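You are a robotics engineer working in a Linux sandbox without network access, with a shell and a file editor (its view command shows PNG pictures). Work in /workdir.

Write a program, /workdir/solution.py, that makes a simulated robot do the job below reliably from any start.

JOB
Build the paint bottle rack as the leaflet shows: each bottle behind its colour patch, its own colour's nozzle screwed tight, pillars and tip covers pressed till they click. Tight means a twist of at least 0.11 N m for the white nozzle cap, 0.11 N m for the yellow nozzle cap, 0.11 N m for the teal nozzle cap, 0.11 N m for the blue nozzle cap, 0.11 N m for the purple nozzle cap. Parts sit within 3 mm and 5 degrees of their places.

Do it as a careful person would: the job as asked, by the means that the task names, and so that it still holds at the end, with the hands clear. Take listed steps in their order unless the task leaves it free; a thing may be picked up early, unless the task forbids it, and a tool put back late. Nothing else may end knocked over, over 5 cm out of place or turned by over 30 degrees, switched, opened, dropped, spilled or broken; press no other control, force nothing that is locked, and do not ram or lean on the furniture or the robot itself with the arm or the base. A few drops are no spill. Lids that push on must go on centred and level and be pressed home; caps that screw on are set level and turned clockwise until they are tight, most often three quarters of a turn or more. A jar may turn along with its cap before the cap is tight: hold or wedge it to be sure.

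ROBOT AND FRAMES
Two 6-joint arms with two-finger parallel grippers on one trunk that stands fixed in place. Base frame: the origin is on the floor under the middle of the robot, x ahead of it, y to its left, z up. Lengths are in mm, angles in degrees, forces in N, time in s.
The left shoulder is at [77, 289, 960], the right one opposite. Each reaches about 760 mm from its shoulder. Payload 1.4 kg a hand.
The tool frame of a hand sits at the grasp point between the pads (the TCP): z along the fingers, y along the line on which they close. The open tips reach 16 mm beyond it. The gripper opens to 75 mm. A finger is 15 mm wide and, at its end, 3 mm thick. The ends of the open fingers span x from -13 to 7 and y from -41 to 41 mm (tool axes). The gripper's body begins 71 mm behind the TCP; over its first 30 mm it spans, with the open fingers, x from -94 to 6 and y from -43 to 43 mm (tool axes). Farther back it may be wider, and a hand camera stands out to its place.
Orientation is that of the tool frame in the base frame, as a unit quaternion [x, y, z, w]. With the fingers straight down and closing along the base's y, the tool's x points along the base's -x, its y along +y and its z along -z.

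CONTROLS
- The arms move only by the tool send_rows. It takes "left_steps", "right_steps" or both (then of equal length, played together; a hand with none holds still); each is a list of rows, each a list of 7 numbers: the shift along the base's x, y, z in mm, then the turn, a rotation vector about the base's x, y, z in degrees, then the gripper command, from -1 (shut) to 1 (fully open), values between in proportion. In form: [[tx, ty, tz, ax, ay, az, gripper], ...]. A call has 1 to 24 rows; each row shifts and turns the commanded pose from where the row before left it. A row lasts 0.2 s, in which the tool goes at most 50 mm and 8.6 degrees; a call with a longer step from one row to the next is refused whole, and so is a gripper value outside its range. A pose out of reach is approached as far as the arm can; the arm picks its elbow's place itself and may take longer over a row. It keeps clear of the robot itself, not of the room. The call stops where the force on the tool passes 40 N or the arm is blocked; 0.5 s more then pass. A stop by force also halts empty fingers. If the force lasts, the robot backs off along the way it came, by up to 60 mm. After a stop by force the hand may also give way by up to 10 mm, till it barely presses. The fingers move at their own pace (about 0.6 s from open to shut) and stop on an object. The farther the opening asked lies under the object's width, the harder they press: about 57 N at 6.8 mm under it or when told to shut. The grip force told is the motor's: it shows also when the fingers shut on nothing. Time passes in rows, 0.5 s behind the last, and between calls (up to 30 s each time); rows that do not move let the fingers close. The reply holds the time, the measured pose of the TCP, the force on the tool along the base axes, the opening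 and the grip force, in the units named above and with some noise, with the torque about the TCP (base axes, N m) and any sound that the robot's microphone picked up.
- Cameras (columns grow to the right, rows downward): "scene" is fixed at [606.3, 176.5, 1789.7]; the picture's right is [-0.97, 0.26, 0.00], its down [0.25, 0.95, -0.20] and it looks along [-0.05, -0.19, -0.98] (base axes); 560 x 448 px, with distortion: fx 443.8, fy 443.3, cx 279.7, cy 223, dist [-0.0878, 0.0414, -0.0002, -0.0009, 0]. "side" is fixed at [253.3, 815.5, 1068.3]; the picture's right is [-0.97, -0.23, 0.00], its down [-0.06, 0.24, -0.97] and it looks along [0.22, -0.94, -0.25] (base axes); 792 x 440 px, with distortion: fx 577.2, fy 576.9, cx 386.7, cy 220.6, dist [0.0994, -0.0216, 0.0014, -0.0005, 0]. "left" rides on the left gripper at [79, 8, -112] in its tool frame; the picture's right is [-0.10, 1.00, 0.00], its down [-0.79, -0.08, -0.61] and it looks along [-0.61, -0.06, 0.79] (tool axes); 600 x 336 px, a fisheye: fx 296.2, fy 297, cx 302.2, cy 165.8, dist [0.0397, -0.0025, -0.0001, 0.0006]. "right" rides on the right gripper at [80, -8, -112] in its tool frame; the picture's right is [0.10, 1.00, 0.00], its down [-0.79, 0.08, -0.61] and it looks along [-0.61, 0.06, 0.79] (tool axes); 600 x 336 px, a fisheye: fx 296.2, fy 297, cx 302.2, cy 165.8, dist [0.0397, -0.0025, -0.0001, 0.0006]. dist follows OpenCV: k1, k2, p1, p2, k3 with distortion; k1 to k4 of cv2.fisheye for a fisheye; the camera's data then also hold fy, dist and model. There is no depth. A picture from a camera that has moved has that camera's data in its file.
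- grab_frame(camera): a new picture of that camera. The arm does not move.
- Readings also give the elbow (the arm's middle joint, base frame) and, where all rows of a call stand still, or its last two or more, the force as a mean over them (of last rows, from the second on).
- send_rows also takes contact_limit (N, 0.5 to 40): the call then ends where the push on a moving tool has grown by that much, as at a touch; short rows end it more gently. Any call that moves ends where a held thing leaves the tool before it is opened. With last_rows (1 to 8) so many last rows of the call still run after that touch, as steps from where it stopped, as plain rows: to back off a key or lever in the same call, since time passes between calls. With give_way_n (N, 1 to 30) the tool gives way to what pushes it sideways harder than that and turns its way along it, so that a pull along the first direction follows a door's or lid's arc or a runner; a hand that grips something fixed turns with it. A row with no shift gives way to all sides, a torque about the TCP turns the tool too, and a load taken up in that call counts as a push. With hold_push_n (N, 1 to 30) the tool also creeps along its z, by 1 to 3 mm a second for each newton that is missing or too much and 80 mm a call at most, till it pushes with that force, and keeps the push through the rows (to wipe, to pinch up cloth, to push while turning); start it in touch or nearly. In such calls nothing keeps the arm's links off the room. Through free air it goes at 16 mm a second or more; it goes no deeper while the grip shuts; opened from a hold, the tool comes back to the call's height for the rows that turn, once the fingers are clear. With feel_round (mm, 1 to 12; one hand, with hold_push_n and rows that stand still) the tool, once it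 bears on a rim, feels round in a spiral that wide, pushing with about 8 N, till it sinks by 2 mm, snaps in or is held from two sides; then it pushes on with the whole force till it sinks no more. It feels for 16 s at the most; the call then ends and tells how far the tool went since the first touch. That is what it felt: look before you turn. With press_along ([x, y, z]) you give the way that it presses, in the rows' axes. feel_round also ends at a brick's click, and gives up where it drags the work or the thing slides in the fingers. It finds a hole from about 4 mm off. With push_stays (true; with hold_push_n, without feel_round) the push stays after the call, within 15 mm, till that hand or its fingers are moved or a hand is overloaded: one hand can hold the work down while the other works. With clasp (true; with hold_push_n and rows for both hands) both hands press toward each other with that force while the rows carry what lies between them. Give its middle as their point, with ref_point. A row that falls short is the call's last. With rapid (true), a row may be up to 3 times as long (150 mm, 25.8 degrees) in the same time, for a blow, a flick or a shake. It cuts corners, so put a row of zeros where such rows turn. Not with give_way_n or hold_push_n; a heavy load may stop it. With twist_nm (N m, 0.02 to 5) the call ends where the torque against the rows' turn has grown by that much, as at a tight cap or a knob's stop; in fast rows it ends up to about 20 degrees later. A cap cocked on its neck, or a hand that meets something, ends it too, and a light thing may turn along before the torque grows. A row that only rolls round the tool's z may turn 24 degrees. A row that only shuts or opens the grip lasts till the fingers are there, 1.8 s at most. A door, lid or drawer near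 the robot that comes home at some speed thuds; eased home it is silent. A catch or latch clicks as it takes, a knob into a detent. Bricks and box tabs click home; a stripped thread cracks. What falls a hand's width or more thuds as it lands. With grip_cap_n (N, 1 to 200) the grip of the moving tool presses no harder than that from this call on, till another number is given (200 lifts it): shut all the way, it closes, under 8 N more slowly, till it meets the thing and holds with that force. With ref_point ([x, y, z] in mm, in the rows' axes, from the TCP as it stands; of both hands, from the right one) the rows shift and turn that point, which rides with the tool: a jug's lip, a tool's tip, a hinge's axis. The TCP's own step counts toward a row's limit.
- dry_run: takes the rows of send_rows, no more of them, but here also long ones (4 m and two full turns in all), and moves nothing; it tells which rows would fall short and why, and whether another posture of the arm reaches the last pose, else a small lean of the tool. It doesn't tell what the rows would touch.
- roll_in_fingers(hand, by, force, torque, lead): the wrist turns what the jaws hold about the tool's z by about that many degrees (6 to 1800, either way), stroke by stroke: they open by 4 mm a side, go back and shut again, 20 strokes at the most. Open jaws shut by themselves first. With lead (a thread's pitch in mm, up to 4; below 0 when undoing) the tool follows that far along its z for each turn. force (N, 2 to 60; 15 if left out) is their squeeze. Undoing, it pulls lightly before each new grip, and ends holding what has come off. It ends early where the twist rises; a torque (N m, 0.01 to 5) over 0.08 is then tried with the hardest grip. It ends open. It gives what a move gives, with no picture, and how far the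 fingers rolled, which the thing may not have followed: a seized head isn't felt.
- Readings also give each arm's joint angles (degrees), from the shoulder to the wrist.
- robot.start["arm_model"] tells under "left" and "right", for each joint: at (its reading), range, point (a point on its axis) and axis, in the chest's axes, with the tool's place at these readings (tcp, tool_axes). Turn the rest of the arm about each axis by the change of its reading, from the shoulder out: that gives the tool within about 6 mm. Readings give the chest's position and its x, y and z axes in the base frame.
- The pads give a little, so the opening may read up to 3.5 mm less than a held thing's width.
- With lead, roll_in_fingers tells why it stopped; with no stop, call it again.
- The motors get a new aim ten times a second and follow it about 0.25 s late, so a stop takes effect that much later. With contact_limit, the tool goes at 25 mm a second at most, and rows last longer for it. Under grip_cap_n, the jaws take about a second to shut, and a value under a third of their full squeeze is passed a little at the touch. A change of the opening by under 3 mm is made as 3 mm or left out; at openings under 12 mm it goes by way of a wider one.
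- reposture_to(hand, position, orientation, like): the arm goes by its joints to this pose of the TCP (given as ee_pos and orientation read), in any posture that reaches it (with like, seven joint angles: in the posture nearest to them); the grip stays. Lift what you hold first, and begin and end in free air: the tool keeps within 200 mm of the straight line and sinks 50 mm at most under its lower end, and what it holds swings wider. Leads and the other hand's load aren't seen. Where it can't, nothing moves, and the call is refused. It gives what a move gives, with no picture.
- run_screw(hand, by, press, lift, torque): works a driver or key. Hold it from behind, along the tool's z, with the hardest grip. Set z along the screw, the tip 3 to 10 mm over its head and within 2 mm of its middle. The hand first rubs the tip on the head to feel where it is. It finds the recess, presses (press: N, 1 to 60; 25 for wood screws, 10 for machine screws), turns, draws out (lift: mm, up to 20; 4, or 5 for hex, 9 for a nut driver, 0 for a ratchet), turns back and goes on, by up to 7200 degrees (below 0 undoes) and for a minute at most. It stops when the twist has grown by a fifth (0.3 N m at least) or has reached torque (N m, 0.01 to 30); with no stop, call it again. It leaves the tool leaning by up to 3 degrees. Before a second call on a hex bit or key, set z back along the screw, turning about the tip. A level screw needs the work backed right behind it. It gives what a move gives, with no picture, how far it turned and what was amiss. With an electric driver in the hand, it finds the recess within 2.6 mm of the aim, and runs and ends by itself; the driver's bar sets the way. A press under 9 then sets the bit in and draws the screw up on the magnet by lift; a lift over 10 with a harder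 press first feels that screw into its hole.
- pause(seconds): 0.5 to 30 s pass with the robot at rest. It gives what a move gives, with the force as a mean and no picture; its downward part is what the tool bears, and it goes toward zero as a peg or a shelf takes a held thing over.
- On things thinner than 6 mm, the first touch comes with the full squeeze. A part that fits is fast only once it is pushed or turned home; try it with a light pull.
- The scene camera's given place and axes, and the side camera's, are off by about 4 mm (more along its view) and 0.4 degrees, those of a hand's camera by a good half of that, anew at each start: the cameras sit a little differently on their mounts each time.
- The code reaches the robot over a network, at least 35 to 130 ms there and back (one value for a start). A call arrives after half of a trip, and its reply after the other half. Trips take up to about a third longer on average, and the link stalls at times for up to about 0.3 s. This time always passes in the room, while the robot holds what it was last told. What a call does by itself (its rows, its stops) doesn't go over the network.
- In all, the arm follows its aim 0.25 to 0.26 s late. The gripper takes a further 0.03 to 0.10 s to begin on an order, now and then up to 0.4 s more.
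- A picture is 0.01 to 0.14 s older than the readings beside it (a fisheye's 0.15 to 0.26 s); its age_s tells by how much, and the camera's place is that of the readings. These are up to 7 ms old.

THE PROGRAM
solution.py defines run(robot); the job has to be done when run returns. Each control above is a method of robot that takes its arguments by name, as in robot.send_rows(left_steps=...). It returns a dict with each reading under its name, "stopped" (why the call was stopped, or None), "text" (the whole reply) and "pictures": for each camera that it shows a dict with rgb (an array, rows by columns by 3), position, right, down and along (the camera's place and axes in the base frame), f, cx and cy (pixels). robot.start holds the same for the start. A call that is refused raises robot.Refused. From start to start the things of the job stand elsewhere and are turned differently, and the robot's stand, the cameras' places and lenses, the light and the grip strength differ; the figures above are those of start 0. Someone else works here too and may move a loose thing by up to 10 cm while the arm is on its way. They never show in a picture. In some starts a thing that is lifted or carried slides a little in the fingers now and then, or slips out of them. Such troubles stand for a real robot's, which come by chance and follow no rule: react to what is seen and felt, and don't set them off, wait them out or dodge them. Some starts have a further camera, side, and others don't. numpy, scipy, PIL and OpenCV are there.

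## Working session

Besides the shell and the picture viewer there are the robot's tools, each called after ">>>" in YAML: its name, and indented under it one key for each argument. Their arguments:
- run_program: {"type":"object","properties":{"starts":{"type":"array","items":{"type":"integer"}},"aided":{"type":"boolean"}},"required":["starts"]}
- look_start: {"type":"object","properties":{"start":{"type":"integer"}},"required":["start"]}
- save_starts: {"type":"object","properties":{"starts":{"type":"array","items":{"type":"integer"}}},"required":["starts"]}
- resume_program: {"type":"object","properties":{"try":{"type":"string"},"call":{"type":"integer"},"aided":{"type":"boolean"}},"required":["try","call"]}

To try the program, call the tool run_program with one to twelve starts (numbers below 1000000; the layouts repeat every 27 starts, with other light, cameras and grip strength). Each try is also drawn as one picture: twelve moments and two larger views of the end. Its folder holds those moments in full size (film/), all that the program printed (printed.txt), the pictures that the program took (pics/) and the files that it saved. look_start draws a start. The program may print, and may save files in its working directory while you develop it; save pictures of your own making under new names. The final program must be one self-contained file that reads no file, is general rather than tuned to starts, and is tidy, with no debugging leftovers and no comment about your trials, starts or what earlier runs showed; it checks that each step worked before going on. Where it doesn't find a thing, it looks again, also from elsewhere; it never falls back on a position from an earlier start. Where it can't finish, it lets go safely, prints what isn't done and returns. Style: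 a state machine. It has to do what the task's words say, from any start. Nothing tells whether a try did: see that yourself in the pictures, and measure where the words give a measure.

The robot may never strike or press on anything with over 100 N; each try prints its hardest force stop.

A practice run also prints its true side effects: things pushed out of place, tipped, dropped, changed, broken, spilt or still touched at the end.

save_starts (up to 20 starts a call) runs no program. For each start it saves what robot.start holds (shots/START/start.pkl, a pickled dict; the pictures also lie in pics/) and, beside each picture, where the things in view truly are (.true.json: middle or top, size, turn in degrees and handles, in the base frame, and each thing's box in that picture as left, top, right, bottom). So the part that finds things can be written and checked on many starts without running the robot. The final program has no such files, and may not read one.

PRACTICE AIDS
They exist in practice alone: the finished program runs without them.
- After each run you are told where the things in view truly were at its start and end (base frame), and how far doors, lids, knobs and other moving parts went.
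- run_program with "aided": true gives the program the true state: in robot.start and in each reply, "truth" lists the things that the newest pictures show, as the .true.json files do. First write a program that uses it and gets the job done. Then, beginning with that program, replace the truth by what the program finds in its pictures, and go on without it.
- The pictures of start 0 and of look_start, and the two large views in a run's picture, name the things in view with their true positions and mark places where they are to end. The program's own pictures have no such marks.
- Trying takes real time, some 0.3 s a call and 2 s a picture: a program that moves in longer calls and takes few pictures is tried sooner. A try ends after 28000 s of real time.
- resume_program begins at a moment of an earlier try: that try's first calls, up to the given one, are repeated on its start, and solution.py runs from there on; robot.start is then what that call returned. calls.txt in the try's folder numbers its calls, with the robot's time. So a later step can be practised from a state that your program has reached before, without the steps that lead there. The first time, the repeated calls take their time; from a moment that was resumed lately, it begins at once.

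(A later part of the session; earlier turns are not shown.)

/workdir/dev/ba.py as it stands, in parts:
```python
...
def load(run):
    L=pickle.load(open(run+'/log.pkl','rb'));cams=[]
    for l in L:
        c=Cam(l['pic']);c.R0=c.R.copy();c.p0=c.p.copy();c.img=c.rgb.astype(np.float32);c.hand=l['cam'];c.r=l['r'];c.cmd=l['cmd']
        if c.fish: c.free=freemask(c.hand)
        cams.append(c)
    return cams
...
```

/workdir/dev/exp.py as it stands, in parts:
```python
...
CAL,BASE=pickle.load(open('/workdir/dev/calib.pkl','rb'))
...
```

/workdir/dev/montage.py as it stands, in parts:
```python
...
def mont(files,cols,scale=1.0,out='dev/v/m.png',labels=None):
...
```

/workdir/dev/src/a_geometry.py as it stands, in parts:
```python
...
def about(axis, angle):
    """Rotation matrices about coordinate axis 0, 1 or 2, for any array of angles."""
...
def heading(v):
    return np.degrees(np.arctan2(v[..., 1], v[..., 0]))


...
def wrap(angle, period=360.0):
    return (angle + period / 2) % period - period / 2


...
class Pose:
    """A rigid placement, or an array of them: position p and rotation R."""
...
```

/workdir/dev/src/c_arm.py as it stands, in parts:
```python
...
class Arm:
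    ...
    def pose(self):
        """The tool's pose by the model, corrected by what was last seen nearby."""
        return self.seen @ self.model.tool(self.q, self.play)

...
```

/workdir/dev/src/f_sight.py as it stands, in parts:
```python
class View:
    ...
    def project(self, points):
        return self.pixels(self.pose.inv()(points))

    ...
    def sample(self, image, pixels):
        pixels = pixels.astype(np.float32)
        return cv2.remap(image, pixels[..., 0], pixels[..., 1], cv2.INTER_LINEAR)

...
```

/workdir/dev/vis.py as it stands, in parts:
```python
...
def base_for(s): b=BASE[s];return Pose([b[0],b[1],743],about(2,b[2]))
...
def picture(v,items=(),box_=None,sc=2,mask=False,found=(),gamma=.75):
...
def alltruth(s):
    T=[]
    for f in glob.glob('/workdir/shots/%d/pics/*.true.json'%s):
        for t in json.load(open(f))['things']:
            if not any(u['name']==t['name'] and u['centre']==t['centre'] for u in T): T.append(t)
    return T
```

```bash
cd /workdir/dev; cat exp.py vis.py montage.py b6.py; ls ../runs ../shots
```

```text
import pickle,glob,time,numpy as np
for f in sorted(glob.glob('/workdir/dev/src/[a-f]_*.py')): exec(compile(open(f).read(),f,'exec'))
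np.set_printoptions(precision=2,suppress=True,linewidth=200)
CAL,BASE=pickle.load(open('/workdir/dev/calib.pkl','rb'))
exec(open('/workdir/dev/vis.py').read())
def arms(robot,s):
    sys.stdout=open('log.txt','w',1)
    A={h:Arm(robot,h) for h in SIDE}
    for h in A: A[h].model.x=CAL[s,h];A[h].grip=float(np.clip(A[h].opening/37.5-1,-1,1)) if robot.start[h+'_finger_force']<3 else -1.
    b=BASE[s]
    return A,Pose([b[0],b[1],743],about(2,b[2]))
def jmove(a,goal,rest=1):
    q=a.joints(goal);assert joint_margin(q)>0,q
    n=int(abs(q-a.q).max()/5)+1
    return a.follow([a.q+(q-a.q)*(i+1)/n for i in range(n)],rest)
def err(a,goal): return goal.to(a.pose)
def truth(a,name,near=None):
    L=[t for t in a.reply.get('truth',[]) if t['name']==name]
    if not L: return None
    return min(L,key=lambda t:np.linalg.norm(np.array(t['centre'])-(a.pose.p if near is None else near)))
def ts(a,name,near=None):
    t=truth(a,name,near)
    return t and '%s y%d t%d %s'%(np.array(t['centre']).astype(int),t['yaw'],t['tilt'],np.array(t['foot_top_z']).astype(int))
def show(a,tag,goal=None,name=None,dq=False):
    r=a.reply;h=a.hand
    print(tag,'' if goal is None else err(a,goal).round(1),(a.q-a.command).round(1) if dq else '','F',np.array(r.get(h+'_mean force',r[h+'_wrist_force'])).round(1),'M',r[h+'_moment'] if dq else '','w',a.opening,r[h+'_finger_force'],ts(a,name) if name else '',r['time_s'],extra(r) or '',flush=True)
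def extra(r): return [l for l in r['text'].splitlines() if not l.startswith(('left','right','chest','time_s','stops so'))]
NV=[0]
def look(a):
    v=View(a.robot.grab_frame(camera=a.hand)['pictures'][a.hand],a.model,a.play,a.opening+(1 if a.grip<-.9 else 0))
    raw=v.pose;v.correction=raw.inv()@a.seen@raw;v.items=[];v.found=[];return v
def save(v,tag):
    NV[0]+=1;cv2.imwrite('v%02d_%s.png'%(NV[0],tag),picture(v,v.items,found=v.found));pickle.dump({k:((x.p,x.R) if k=='correction' else x) for k,x in v.__dict__.items() if k not in('model','items','found','room')},open('v%02d.pkl'%NV[0],'wb'))
def see_base(a,v,B,sol,shape=base_shape()):
    f=camfit(v,shape,B,sol);v.items.append((shape,f.local));v.found+=f.found
    if f.count>30:
        v.correction=v.correction@v.pose.inv()@B@f.local.inv();a.seen=v.pose@(a.model.tool(v.q,v.play)@a.model.mount()).inv()
    return f
def see_held(a,v,shape,H,spread=(2,.3,2,.4,3,.4)):
    M=a.model.mount().inv();piv=np.array([0,0,4.]);pl=lambda x:H.turned(turn(x[3:]),piv).shifted(x[:3])
    f=Fit([(v,shape,[])],lambda x:[M@pl(x)],spread);f.H=pl(f.x);v.items.append((shape,M@f.H));v.found+=f.found;return f
def tsolids(T,B,skip=None):
    S=[box(-55.3,40.1,-177.5,177.5,-23,0).at(B)]
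    for t in T:
        c=np.array(t['centre']);
        if skip is not None and np.linalg.norm(c-skip)<12: continue
        s=np.array(t['size']);S.append(Solid(Pose(c,about(2,t['yaw'])@about(1,t['tilt'])),s/2))
    return S
def hgap(a,poses,w,S):
    b=np.vstack([finger_balls(w),body_balls(a.hand)])
    P=np.array([p(b[:,:3]) for p in poses])
    return np.minimum(gaps(P,b[:,3],S),(P[...,2]-b[:,3]).min(1)-720).round()
import sys,json; sys.path.insert(0,'/workdir/dev')
from montage import mont
def model_for(s,hand): m=ArmModel(hand);m.x=CAL[s,hand].copy();return m
def base_for(s): b=BASE[s];return Pose([b[0],b[1],743],about(2,b[2]))
def view_of(f,s,hand,opening=75,play=0):
    d=json.load(open(f+'.json'));d['rgb']=cv2.imread(f+'.png')[...,::-1].copy();return View(d,model_for(s,hand),play,opening)
def picture(v,items=(),box_=None,sc=2,mask=False,found=(),gamma=.75):
    x0,y0,w,h=box_ or (0,0,600,336)
    im=cv2.resize((255*(v.rgb[y0:y0+h,x0:x0+w,::-1]/255.)**gamma).astype(np.uint8),None,fx=sc,fy=sc,interpolation=cv2.INTER_CUBIC)
    def dots(uv,col,r=7):
        for u in (uv-[x0,y0]+.5)*sc-.5:
            if abs(u).max()<3000: cv2.circle(im,tuple((u*8).astype(int)),r,col,-1,cv2.LINE_AA,3)
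    if mask:
        m=cv2.resize((v.room[y0:y0+h,x0:x0+w]>0).astype(np.uint8),None,fx=sc,fy=sc,interpolation=cv2.INTER_NEAREST)
        im[(cv2.erode(m,np.ones((3,3)))!=m)]=(255,255,0)
    for f in found: dots(f[1],(0,255,0),9)
    for shape,local in items: dots(v.pixels(local(shape.edges(local.inv().p)[0])),(0,0,255))
    return im
import inspect
def camfit(v,shape,W,solids=(),spread=(3,3,3,1,1,1),reaches=(7,5,3,2,1.5)):
    L=v.pose.inv()@W;pl=lambda x:[L.turned(turn(x[3:]),np.zeros(3)).shifted(x[:3])]
    f=Fit([(v,shape,solids)],pl,spread,reaches);f.local=pl(f.x)[0];f.place=pl;f.spread=np.array(spread,float);f.sights=[(v,shape,solids)];return f
def geo_normal(f,make,g):
    """Schur-reduced normal equations for geometry g from a finished fit f (needs f.place,f.spread,f.sights)."""
    def mis(x,pts): return np.concatenate([((v.pixels(l(p))-at)*n).sum(1) for (v,_,_),l,p,(_,at,n,_) in zip(f.sights,f.place(x),pts,f.found)])
    eyes=[l.inv().p for l in f.place(f.x)]
    def near(shape):
        out=[]
        for e,fo in zip(eyes,f.found):
            Q=shape.edges(e)[0];out.append(Q[np.linalg.norm(fo[0][:,None]-Q[None],axis=2).argmin(1)] if len(fo[0]) else fo[0])
        return out
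    P=near(make(g));r=mis(f.x,P);Jx=np.stack([(mis(f.x+.01*e,P)-r)/.01 for e in np.eye(len(f.x))],1)
    Jg=np.stack([(mis(f.x,near(make(g+.002*e)))-r)/.002 for e in np.eye(len(g))],1);Jg[abs(Jg)>30]=0
    w=4/(1+(r/.4)**2);A=Jx.T@(w[:,None]*Jx)+np.diag(f.spread**-2);Bm=Jx.T@(w[:,None]*Jg);Ai=np.linalg.inv(A)
    bx=Jx.T@(w*r)+f.x/f.spread**2
    return Jg.T@(w[:,None]*Jg)-Bm.T@Ai@Bm,Jg.T@(w*r)-Bm.T@Ai@bx
def default(fn): return np.array(inspect.signature(fn).parameters['g'].default,float)
def logviews(run,s):
    out=[]
    for l in pickle.load(open(run+'/log.pkl','rb')):
        if l['cam'] in SIDE: out.append(View(l['pic'],model_for(s,l['cam']),0,75))
    return out
def truth0(s): return json.load(open('/workdir/shots/%d/pics/000_scene.true.json'%s))['things']
def alltruth(s):
    T=[]
    for f in glob.glob('/workdir/shots/%d/pics/*.true.json'%s):
        for t in json.load(open(f))['things']:
            if not any(u['name']==t['name'] and u['centre']==t['centre'] for u in T): T.append(t)
    return T
import sys,cv2,numpy as np
def mont(files,cols,scale=1.0,out='dev/v/m.png',labels=None):
    ims=[cv2.imread(f) if isinstance(f,str) else f for f in files]
    ims=[cv2.resize(i,None,fx=scale,fy=scale,interpolation=cv2.INTER_CUBIC if scale>1 else cv2.INTER_AREA) if scale!=1 else i.copy() for i in ims]
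    h=max(i.shape[0] for i in ims);w=max(i.shape[1] for i in ims)
    rows=(len(ims)+cols-1)//cols
    M=np.zeros((rows*h,cols*w,3),np.uint8)
    for k,i in enumerate(ims):
        r,c=divmod(k,cols)
        if labels: cv2.putText(i,str(labels[k]),(3,14),cv2.FONT_HERSHEY_SIMPLEX,0.5,(0,0,255),1)
        M[r*h:r*h+i.shape[0],c*w:c*w+i.shape[1]]=i
    cv2.imwrite(out,M)
exec(open('dev/exp.py').read());exec(open('dev/vis.py').read())
V=pickle.load(open('dev/views.pkl','rb'))
KIND={'pillar':(lambda c,g:pillar_shape(g),pillar_shape,54,9),'cap':(cap_shape,cap_shape,43,15.5),'cover':(cover_shape,cover_shape,19,7),'bottle':(bottle_shape,bottle_shape,109,20)}
ims=[]
for kind in sys.argv[1:]:
  mk,fn,L,Rr=KIND[kind];g=default(fn);g0=g.copy();state={}
  for it in range(4):
    A=np.eye(len(g))*.3;b=(g-g0)*.3
    for s in (0,3,4):
      for ti,t in enumerate(alltruth(s)):
        if kind not in t['name']: continue
        col=t['name'].split()[0];c=np.array(t['centre']);cache={}
        def make(gg):
            k=gg.tobytes()
            if k not in cache: cache[k]=mk(col,gg)
            return cache[k]
        sol=tsolids(alltruth(s),base_for(s),c)
        vs=sorted([v for ss,v in V if ss==s and v.sample(v.room,v.project(c)[None,None])[0,0]>12],key=lambda v:np.linalg.norm(v.pose.p-c))[:12]
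        if len(vs)<3: continue
        inv=[v.pose.inv() for v in vs];best=None
        for flip in ((0,180) if t['tilt'] and it==0 else (state.get((s,ti),(0,))[0],)):
            def world(x,flip=flip):
                R=about(2,t['yaw']+flip+x[2])@about(1,t['tilt']);z=720+(Rr if t['tilt'] else L/2)+x[3]
                return Pose(np.r_[c[:2]+x[:2],z]-R[:,2]*L/2,R)
            pl=lambda x,world=world:[i@world(x) for i in inv];sp=np.array([4,4,5,.15]);si=[(v,make(g),sol) for v in vs]
            f=Fit(si,pl,sp,(5,3,2,1.5) if it==0 else (2,1.5),start=state[s,ti][1] if it else None);f.place,f.spread,f.sights,f.flip=pl,sp,si,flip
            if best is None or f.support>best.support: best=f
        f=best;state[s,ti]=(f.flip,f.x)
        if f.support>.5: a,bb=geo_normal(f,make,g);A+=a;b+=bb
        if it==3:
            print(s,t['name'],t['tilt'],f.flip,f.x,'%.2f'%f.support,round(np.linalg.norm(vs[0].pose.p-c)))
            u=vs[0].project(c).astype(int);w=130 if kind=='bottle' else 65;ims.append(picture(vs[0],[(make(g),f.place(f.x)[0])],(int(np.clip(u[0]-w/2,0,600-w)),int(np.clip(u[1]-w/2,0,336-w)),w,w),260//w,found=f.found[:1]))
    g=g-np.linalg.solve(A,b);print(kind,g,np.sqrt(np.diag(np.linalg.inv(A))))
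mont(ims[:36],6)
../runs:
003_start3
005_start0
006_start0
007_start0
007_start3
007_start4
008_start0
009_start0
010_start0
011_start0
012_start0
013_start0
013_start3
014_start0
015_start0

../shots:
0
1
10
1000
11
12
13
14
15
16
17
18
19
2
20
21
22
23
24
25
26
27
28
3
4
5
54
6
7
8
9
```

View /workdir/start0/pics/000_scene.png

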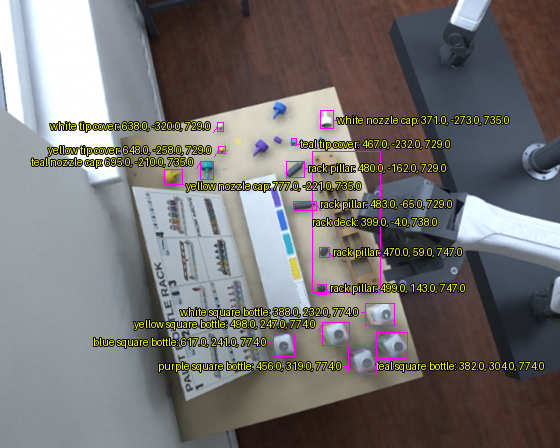

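```bash
cd /workdir; time python3 dev/b6.py bottle; python3 - <<'E'
import json
for t in json.load(open('shots/0/pics/000_scene.true.json'))['things']: print(t)
print(json.load(open('shots/0/pics/000_scene.true.json')).keys())
E
```

```text
bottle [ 19.71   4.01  77.15  86.02  11.96  95.78 108.87   1.64] [0.01 0.01 0.07 1.83 0.02 0.05 0.05 0.07]
bottle [ 19.63   4.47  77.79  86.04  11.78  95.81 108.88   2.2 ] [0.03 0.12 0.06 1.83 0.01 0.05 0.05 0.06]
bottle [ 19.59   4.64  78.05  86.02  11.69  95.81 108.85   2.45] [0.03 0.11 0.05 1.83 0.01 0.05 0.05 0.06]
0 white square bottle 0 0 [-1.35  0.87  0.44  0.01] 0.88 263
0 yellow square bottle 0 0 [-1.42  0.7  -0.05  0.2 ] 0.83 133
0 teal square bottle 0 0 [-2.08  0.29 -2.5   0.18] 0.80 341
0 blue square bottle 0 0 [-1.75  1.16  0.68  0.48] 0.76 244
0 purple square bottle 0 0 [-1.58  1.17 -0.34 -0.1 ] 0.86 307
3 white square bottle 0 0 [-1.42  1.78  0.73 -0.29] 0.83 248
3 yellow square bottle 0 0 [-0.04  1.3   1.03 -0.17] 0.81 279
3 teal square bottle 0 0 [-1.81  1.49  0.63 -0.26] 0.68 276
3 blue square bottle 0 0 [-0.71  1.56 -1.29  0.18] 0.86 386
3 purple square bottle 0 0 [-0.48  2.67 -0.62 -0.18] 0.76 373
4 white square bottle 0 0 [ 0.86  1.01  0.57 -0.2 ] 0.79 248
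4 yellow square bottle 0 0 [ 1.85 -0.09 -0.93 -0.08] 0.78 248
4 teal square bottle 0 0 [ 2.03  1.89 -1.44 -0.16] 0.74 328
4 blue square bottle 0 0 [ 1.87 -1.67  0.17  0.17] 0.82 336
4 purple square bottle 0 0 [ 1.56 -0.97 -2.82  0.12] 0.72 277
bottle [ 19.57   4.71  78.15  86.02  11.64  95.81 108.8    2.56] [0.03 0.11 0.05 1.83 0.01 0.05 0.05 0.06]
{'name': 'rack deck', 'centre': [399.0, -4.0, 738.0], 'size': [348.0, 58.0, 8.0], 'yaw': -87.0, 'tilt': 0, 'foot_top_z': [734.0, 742.0], 'box': [312, 151, 380, 292]}
{'name': 'white square bottle', 'centre': [388.0, 232.0, 774.0], 'size': [40.0, 40.0, 109.0], 'yaw': -173.0, 'tilt': 0, 'foot_top_z': [720.0, 829.0], 'box': [365, 303, 394, 325]}
{'name': 'yellow square bottle', 'centre': [498.0, 247.0, 774.0], 'size': [40.0, 40.0, 109.0], 'yaw': -83.0, 'tilt': 0, 'foot_top_z': [720.0, 829.0], 'box': [322, 322, 349, 345]}
{'name': 'teal square bottle', 'centre': [382.0, 304.0, 774.0], 'size': [40.0, 40.0, 109.0], 'yaw': -69.0, 'tilt': 0, 'foot_top_z': [720.0, 829.0], 'box': [376, 332, 407, 358]}
{'name': 'blue square bottle', 'centre': [617.0, 241.0, 774.0], 'size': [40.0, 40.0, 109.0], 'yaw': -90.0, 'tilt': 0, 'foot_top_z': [720.0, 829.0], 'box': [273, 333, 294, 356]}
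{'name': 'purple square bottle', 'centre': [456.0, 319.0, 774.0], 'size': [40.0, 40.0, 109.0], 'yaw': -175.0, 'tilt': 0, 'foot_top_z': [720.0, 829.0], 'box': [348, 347, 376, 373]}
{'name': 'rack pillar', 'centre': [499.0, 143.0, 747.0], 'size': [18.0, 18.0, 54.0], 'yaw': -108.0, 'tilt': 0, 'foot_top_z': [720.0, 774.0], 'box': [317, 284, 326, 294]}
{'name': 'rack pillar', 'centre': [470.0, 59.0, 747.0], 'size': [18.0, 18.0, 54.0], 'yaw': -108.0, 'tilt': 0, 'foot_top_z': [720.0, 774.0], 'box': [319, 247, 329, 257]}
{'name': 'rack pillar', 'centre': [483.0, -65.0, 729.0], 'size': [18.0, 18.0, 54.0], 'yaw': 173.0, 'tilt': 90, 'foot_top_z': [720.0, 738.0], 'box': [293, 201, 316, 210]}
{'name': 'rack pillar', 'centre': [480.0, -162.0, 729.0], 'size': [18.0, 18.0, 54.0], 'yaw': -154.0, 'tilt': 90, 'foot_top_z': [720.0, 738.0], 'box': [286, 161, 304, 177]}
{'name': 'white nozzle cap', 'centre': [371.0, -273.0, 735.0], 'size': [31.0, 31.0, 43.0], 'yaw': -102.0, 'tilt': 90, 'foot_top_z': [720.0, 751.0], 'box': [320, 110, 333, 128]}
{'name': 'white tip cover', 'centre': [638.0, -320.0, 729.0], 'size': [14.0, 14.0, 19.0], 'yaw': -123.0, 'tilt': 0, 'foot_top_z': [720.0, 739.0], 'box': [217, 122, 223, 131]}
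{'name': 'yellow nozzle cap', 'centre': [777.0, -221.0, 735.0], 'size': [31.0, 31.0, 43.0], 'yaw': -168.0, 'tilt': 90, 'foot_top_z': [720.0, 751.0], 'box': [164, 169, 182, 184]}
{'name': 'yellow tip cover', 'centre': [648.0, -258.0, 729.0], 'size': [14.0, 14.0, 19.0], 'yaw': -108.0, 'tilt': 0, 'foot_top_z': [720.0, 739.0], 'box': [218, 146, 225, 153]}
{'name': 'teal nozzle cap', 'centre': [695.0, -210.0, 735.0], 'size': [31.0, 31.0, 43.0], 'yaw': 81.0, 'tilt': 90, 'foot_top_z': [720.0, 751.0], 'box': [200, 161, 213, 179]}
{'name': 'teal tip cover', 'centre': [467.0, -232.0, 729.0], 'size': [14.0, 14.0, 19.0], 'yaw': -112.0, 'tilt': 0, 'foot_top_z': [720.0, 739.0], 'box': [291, 138, 296, 145]}
dict_keys(['time_s', 'things'])
real	0m11.701s
user	0m10.887s
sys	0m0.378s
```

View /workdir/dev/v/m.png

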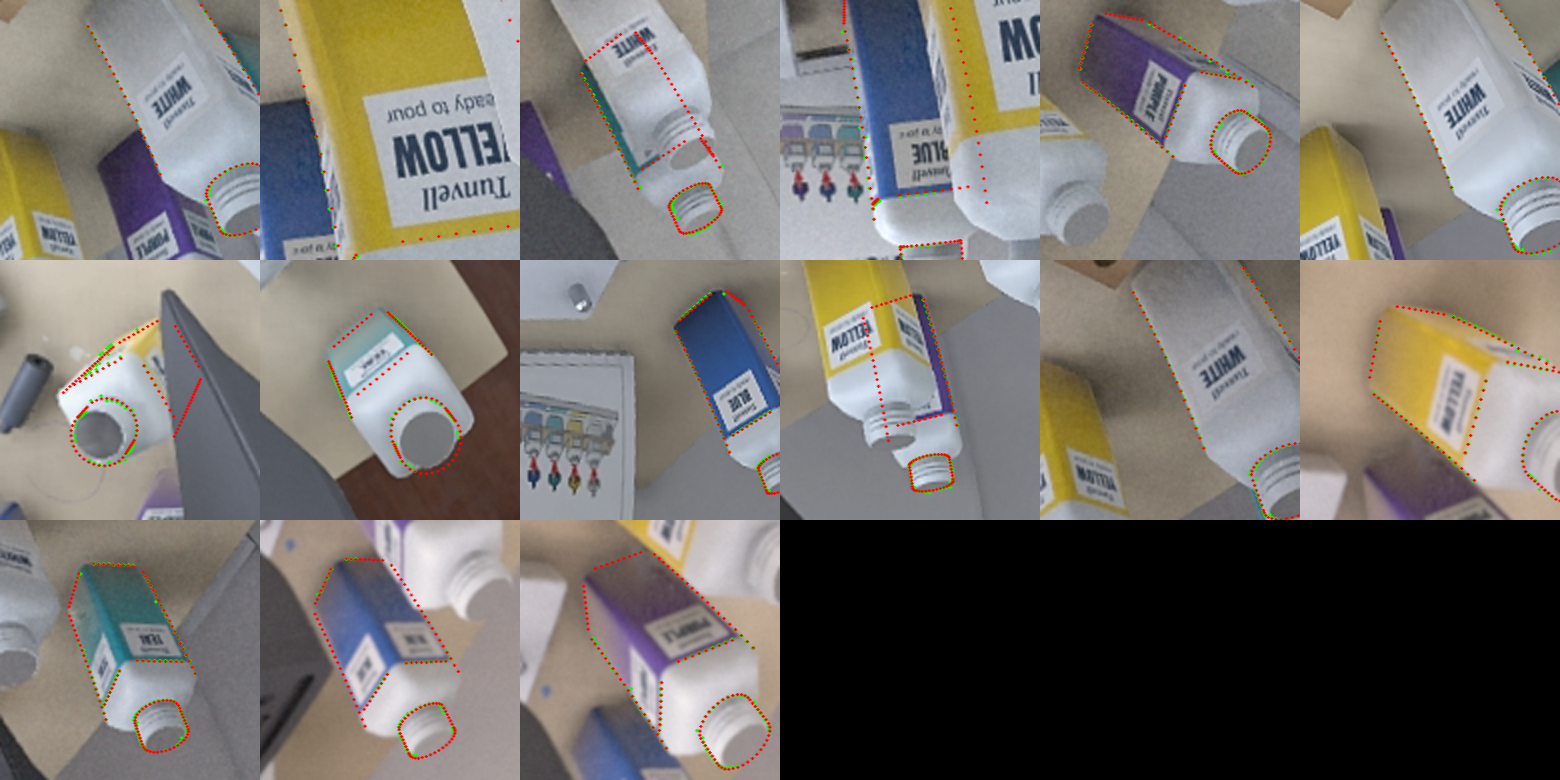

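```bash
cd /workdir; cat > dev/c1.py <<'E'
exec(open('dev/exp.py').read())
V=pickle.load(open('dev/views.pkl','rb'))
ims=[]
for s in (0,3,4):
    B=base_for(s);print(s,BASE[s])
    def sc(v):
        P=B([[80,170,-20],[80,-170,-20],[220,170,60],[220,-170,60]]);return np.minimum(v.sample(v.room,v.project(P)[None])[0],15).sum()
    vs=sorted([v for ss,v in V if ss==s],key=lambda v:-sc(v))[:2]
    for v in vs:
        im=picture(v,sc=1);print(v.pose.p)
        for x in range(50,301,50):
            for y in range(-200,201,50):
                u=v.project(B([x,y,-23.]));cv2.circle(im,tuple(u.round().astype(int)),1,(0,0,255),-1)
        ims.append(im)
mont(ims,2,1.3)
E
python3 dev/c1.py
```

```text
0 [589.46  21.39   0.36]
[247.39   9.77 906.59]
[303.59 168.8  965.28]
3 [539.39  20.75   0.19]
[163.   124.28 950.28]
[ 290.54 -150.44  894.21]
4 [489.02 -31.58  -0.5 ]
[ 204.64 -103.69  997.19]
[ 242.74 -220.35  892.46]
```

View /workdir/dev/v/m.png

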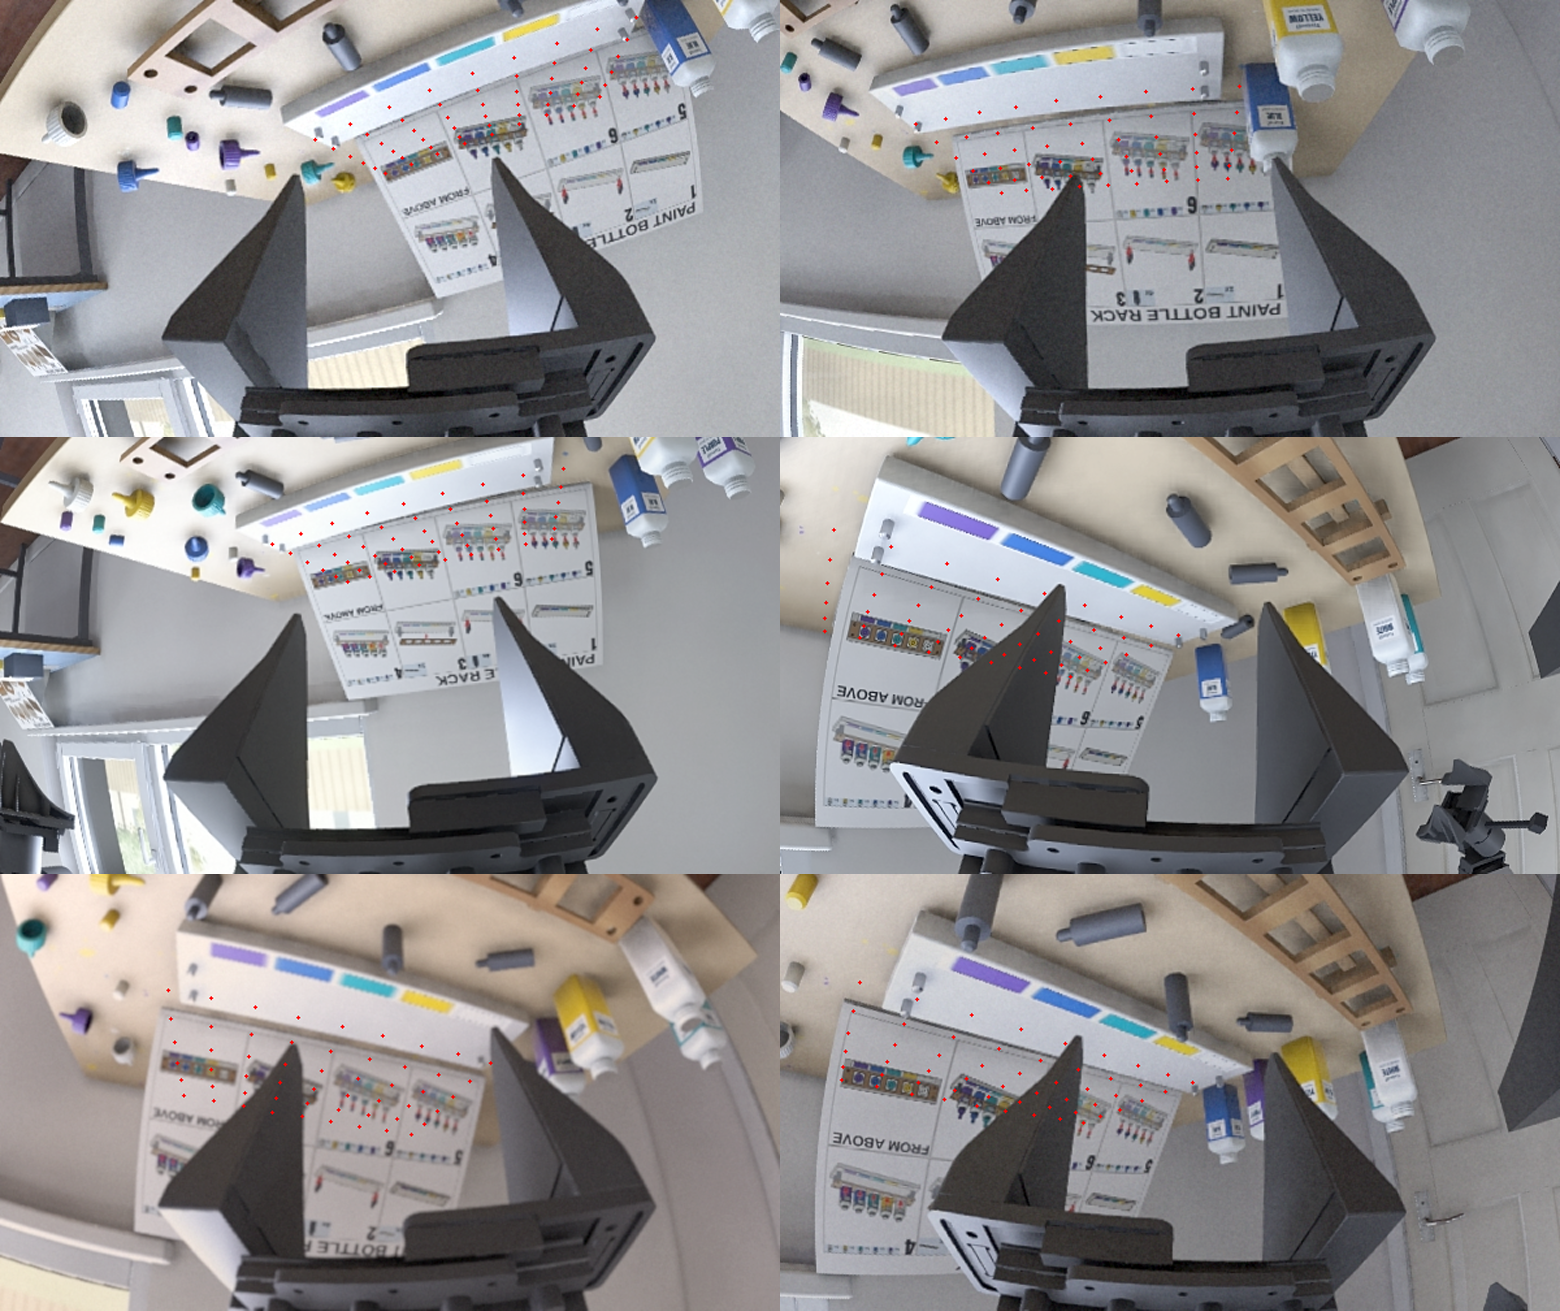

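```bash
cd /workdir; cat > dev/c1.py <<'E'
exec(open('dev/exp.py').read())
V=pickle.load(open('dev/views.pkl','rb'))
PX={0:[{'b-':(356,138),'t-':(441,297),'t+':(703,212)},{'b-':(173,137),'t+':(503,320)}],
3:[{'b-':(298,111),'t-':(345,263),'t+':(603,228),'b+':(593,45)},{'b-':(68,123),'t-':(36,389),'b+':(395,208)}],
4:[{'b-':(162,133),'t-':(134,356),'b+':(490,195)},{'b-':(65,124),'t-':(37,398),'b+':(402,218)}]}
for s in (0,3,4):
    B=base_for(s)
    def sc(v):
        P=B([[80,170,-20],[80,-170,-20],[220,170,60],[220,-170,60]]);return np.minimum(v.sample(v.room,v.project(P)[None])[0],15).sum()
    vs=sorted([v for ss,v in V if ss==s],key=lambda v:-sc(v))[:2]
    def res(x):
        c=Pose([x[0],x[1],-23],about(2,x[2])@about(1,x[3]));r=[]
        for v,d in zip(vs,PX[s]):
            for k,u in d.items(): r+=list(v.project((B@c)([0,x[4]*(1 if k[1]=='+' else -1),x[5]*(k[0]=='t')]))-np.array(u)/1.3)
        return r
    o=least_squares(res,[100,0,0,30,200,250]);print(s,o.x,abs(o.fun).max())
# layouts
import json
for s in range(27):
    T=alltruth(s);d=[t for t in T if t['name']=='rack deck'][0]
    out=[]
    for t in T:
        if 'cap' in t['name'] or 'cover' in t['name']:
            v=np.array(t['centre'][:2])-[60,-300];r=np.linalg.norm(v)
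            if r>600: out.append('%s%s %d/%s'%(t['name'][0],t['name'].split()[-1][:3],r,'%d'%wrap(t['yaw']-heading(v)) if t['tilt'] else 'U'))
    print(s,d['centre'][:2],out)
E
python3 dev/c1.py
```

```text
0 [ 73.94  33.38   6.37  30.81 200.47 271.07] 1.3853924843145364
3 [ 92.27  28.83  -1.18  29.56 212.16 266.29] 3.3476508100428646
4 [ 78.12   1.8    0.98  30.75 211.63 267.03] 3.580447285512065
0 [399.0, -4.0] ['ycap 721/-174', 'tcap 641/72']
1 [279.0, -17.0] ['tcap 666/0']
2 [443.0, 11.0] []
3 [334.0, 34.0] []
4 [289.0, -27.0] ['wcap 610/7']
5 [298.0, 9.0] ['ycap 666/-125']
6 [331.0, -68.0] ['wcap 623/-152']
7 [387.0, -56.0] ['ycap 679/-22']
8 [385.0, -58.0] ['ycap 635/50']
9 [390.0, 59.0] ['tcap 635/72']
10 [450.0, 70.0] ['wcap 691/170', 'wcov 636/U']
11 [450.0, -80.0] ['tcap 648/3']
12 [288.0, -42.0] []
13 [277.0, 62.0] []
14 [386.0, -96.0] []
15 [340.0, 21.0] ['tcap 628/8']
16 [384.0, 42.0] ['wcap 612/-121']
17 [333.0, 42.0] ['ycap 679/105']
18 [282.0, -26.0] []
19 [344.0, 96.0] ['tcap 639/155']
20 [328.0, -78.0] []
21 [336.0, 34.0] ['ycov 644/U']
22 [442.0, -85.0] ['wcap 693/-36']
23 [385.0, 58.0] ['wcov 605/U', 'ycov 675/U', 'tcap 727/-88']
24 [383.0, 24.0] ['tcap 631/-65']
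25 [379.0, -105.0] []
26 [329.0, 60.0] ['ycap 718/8']
```

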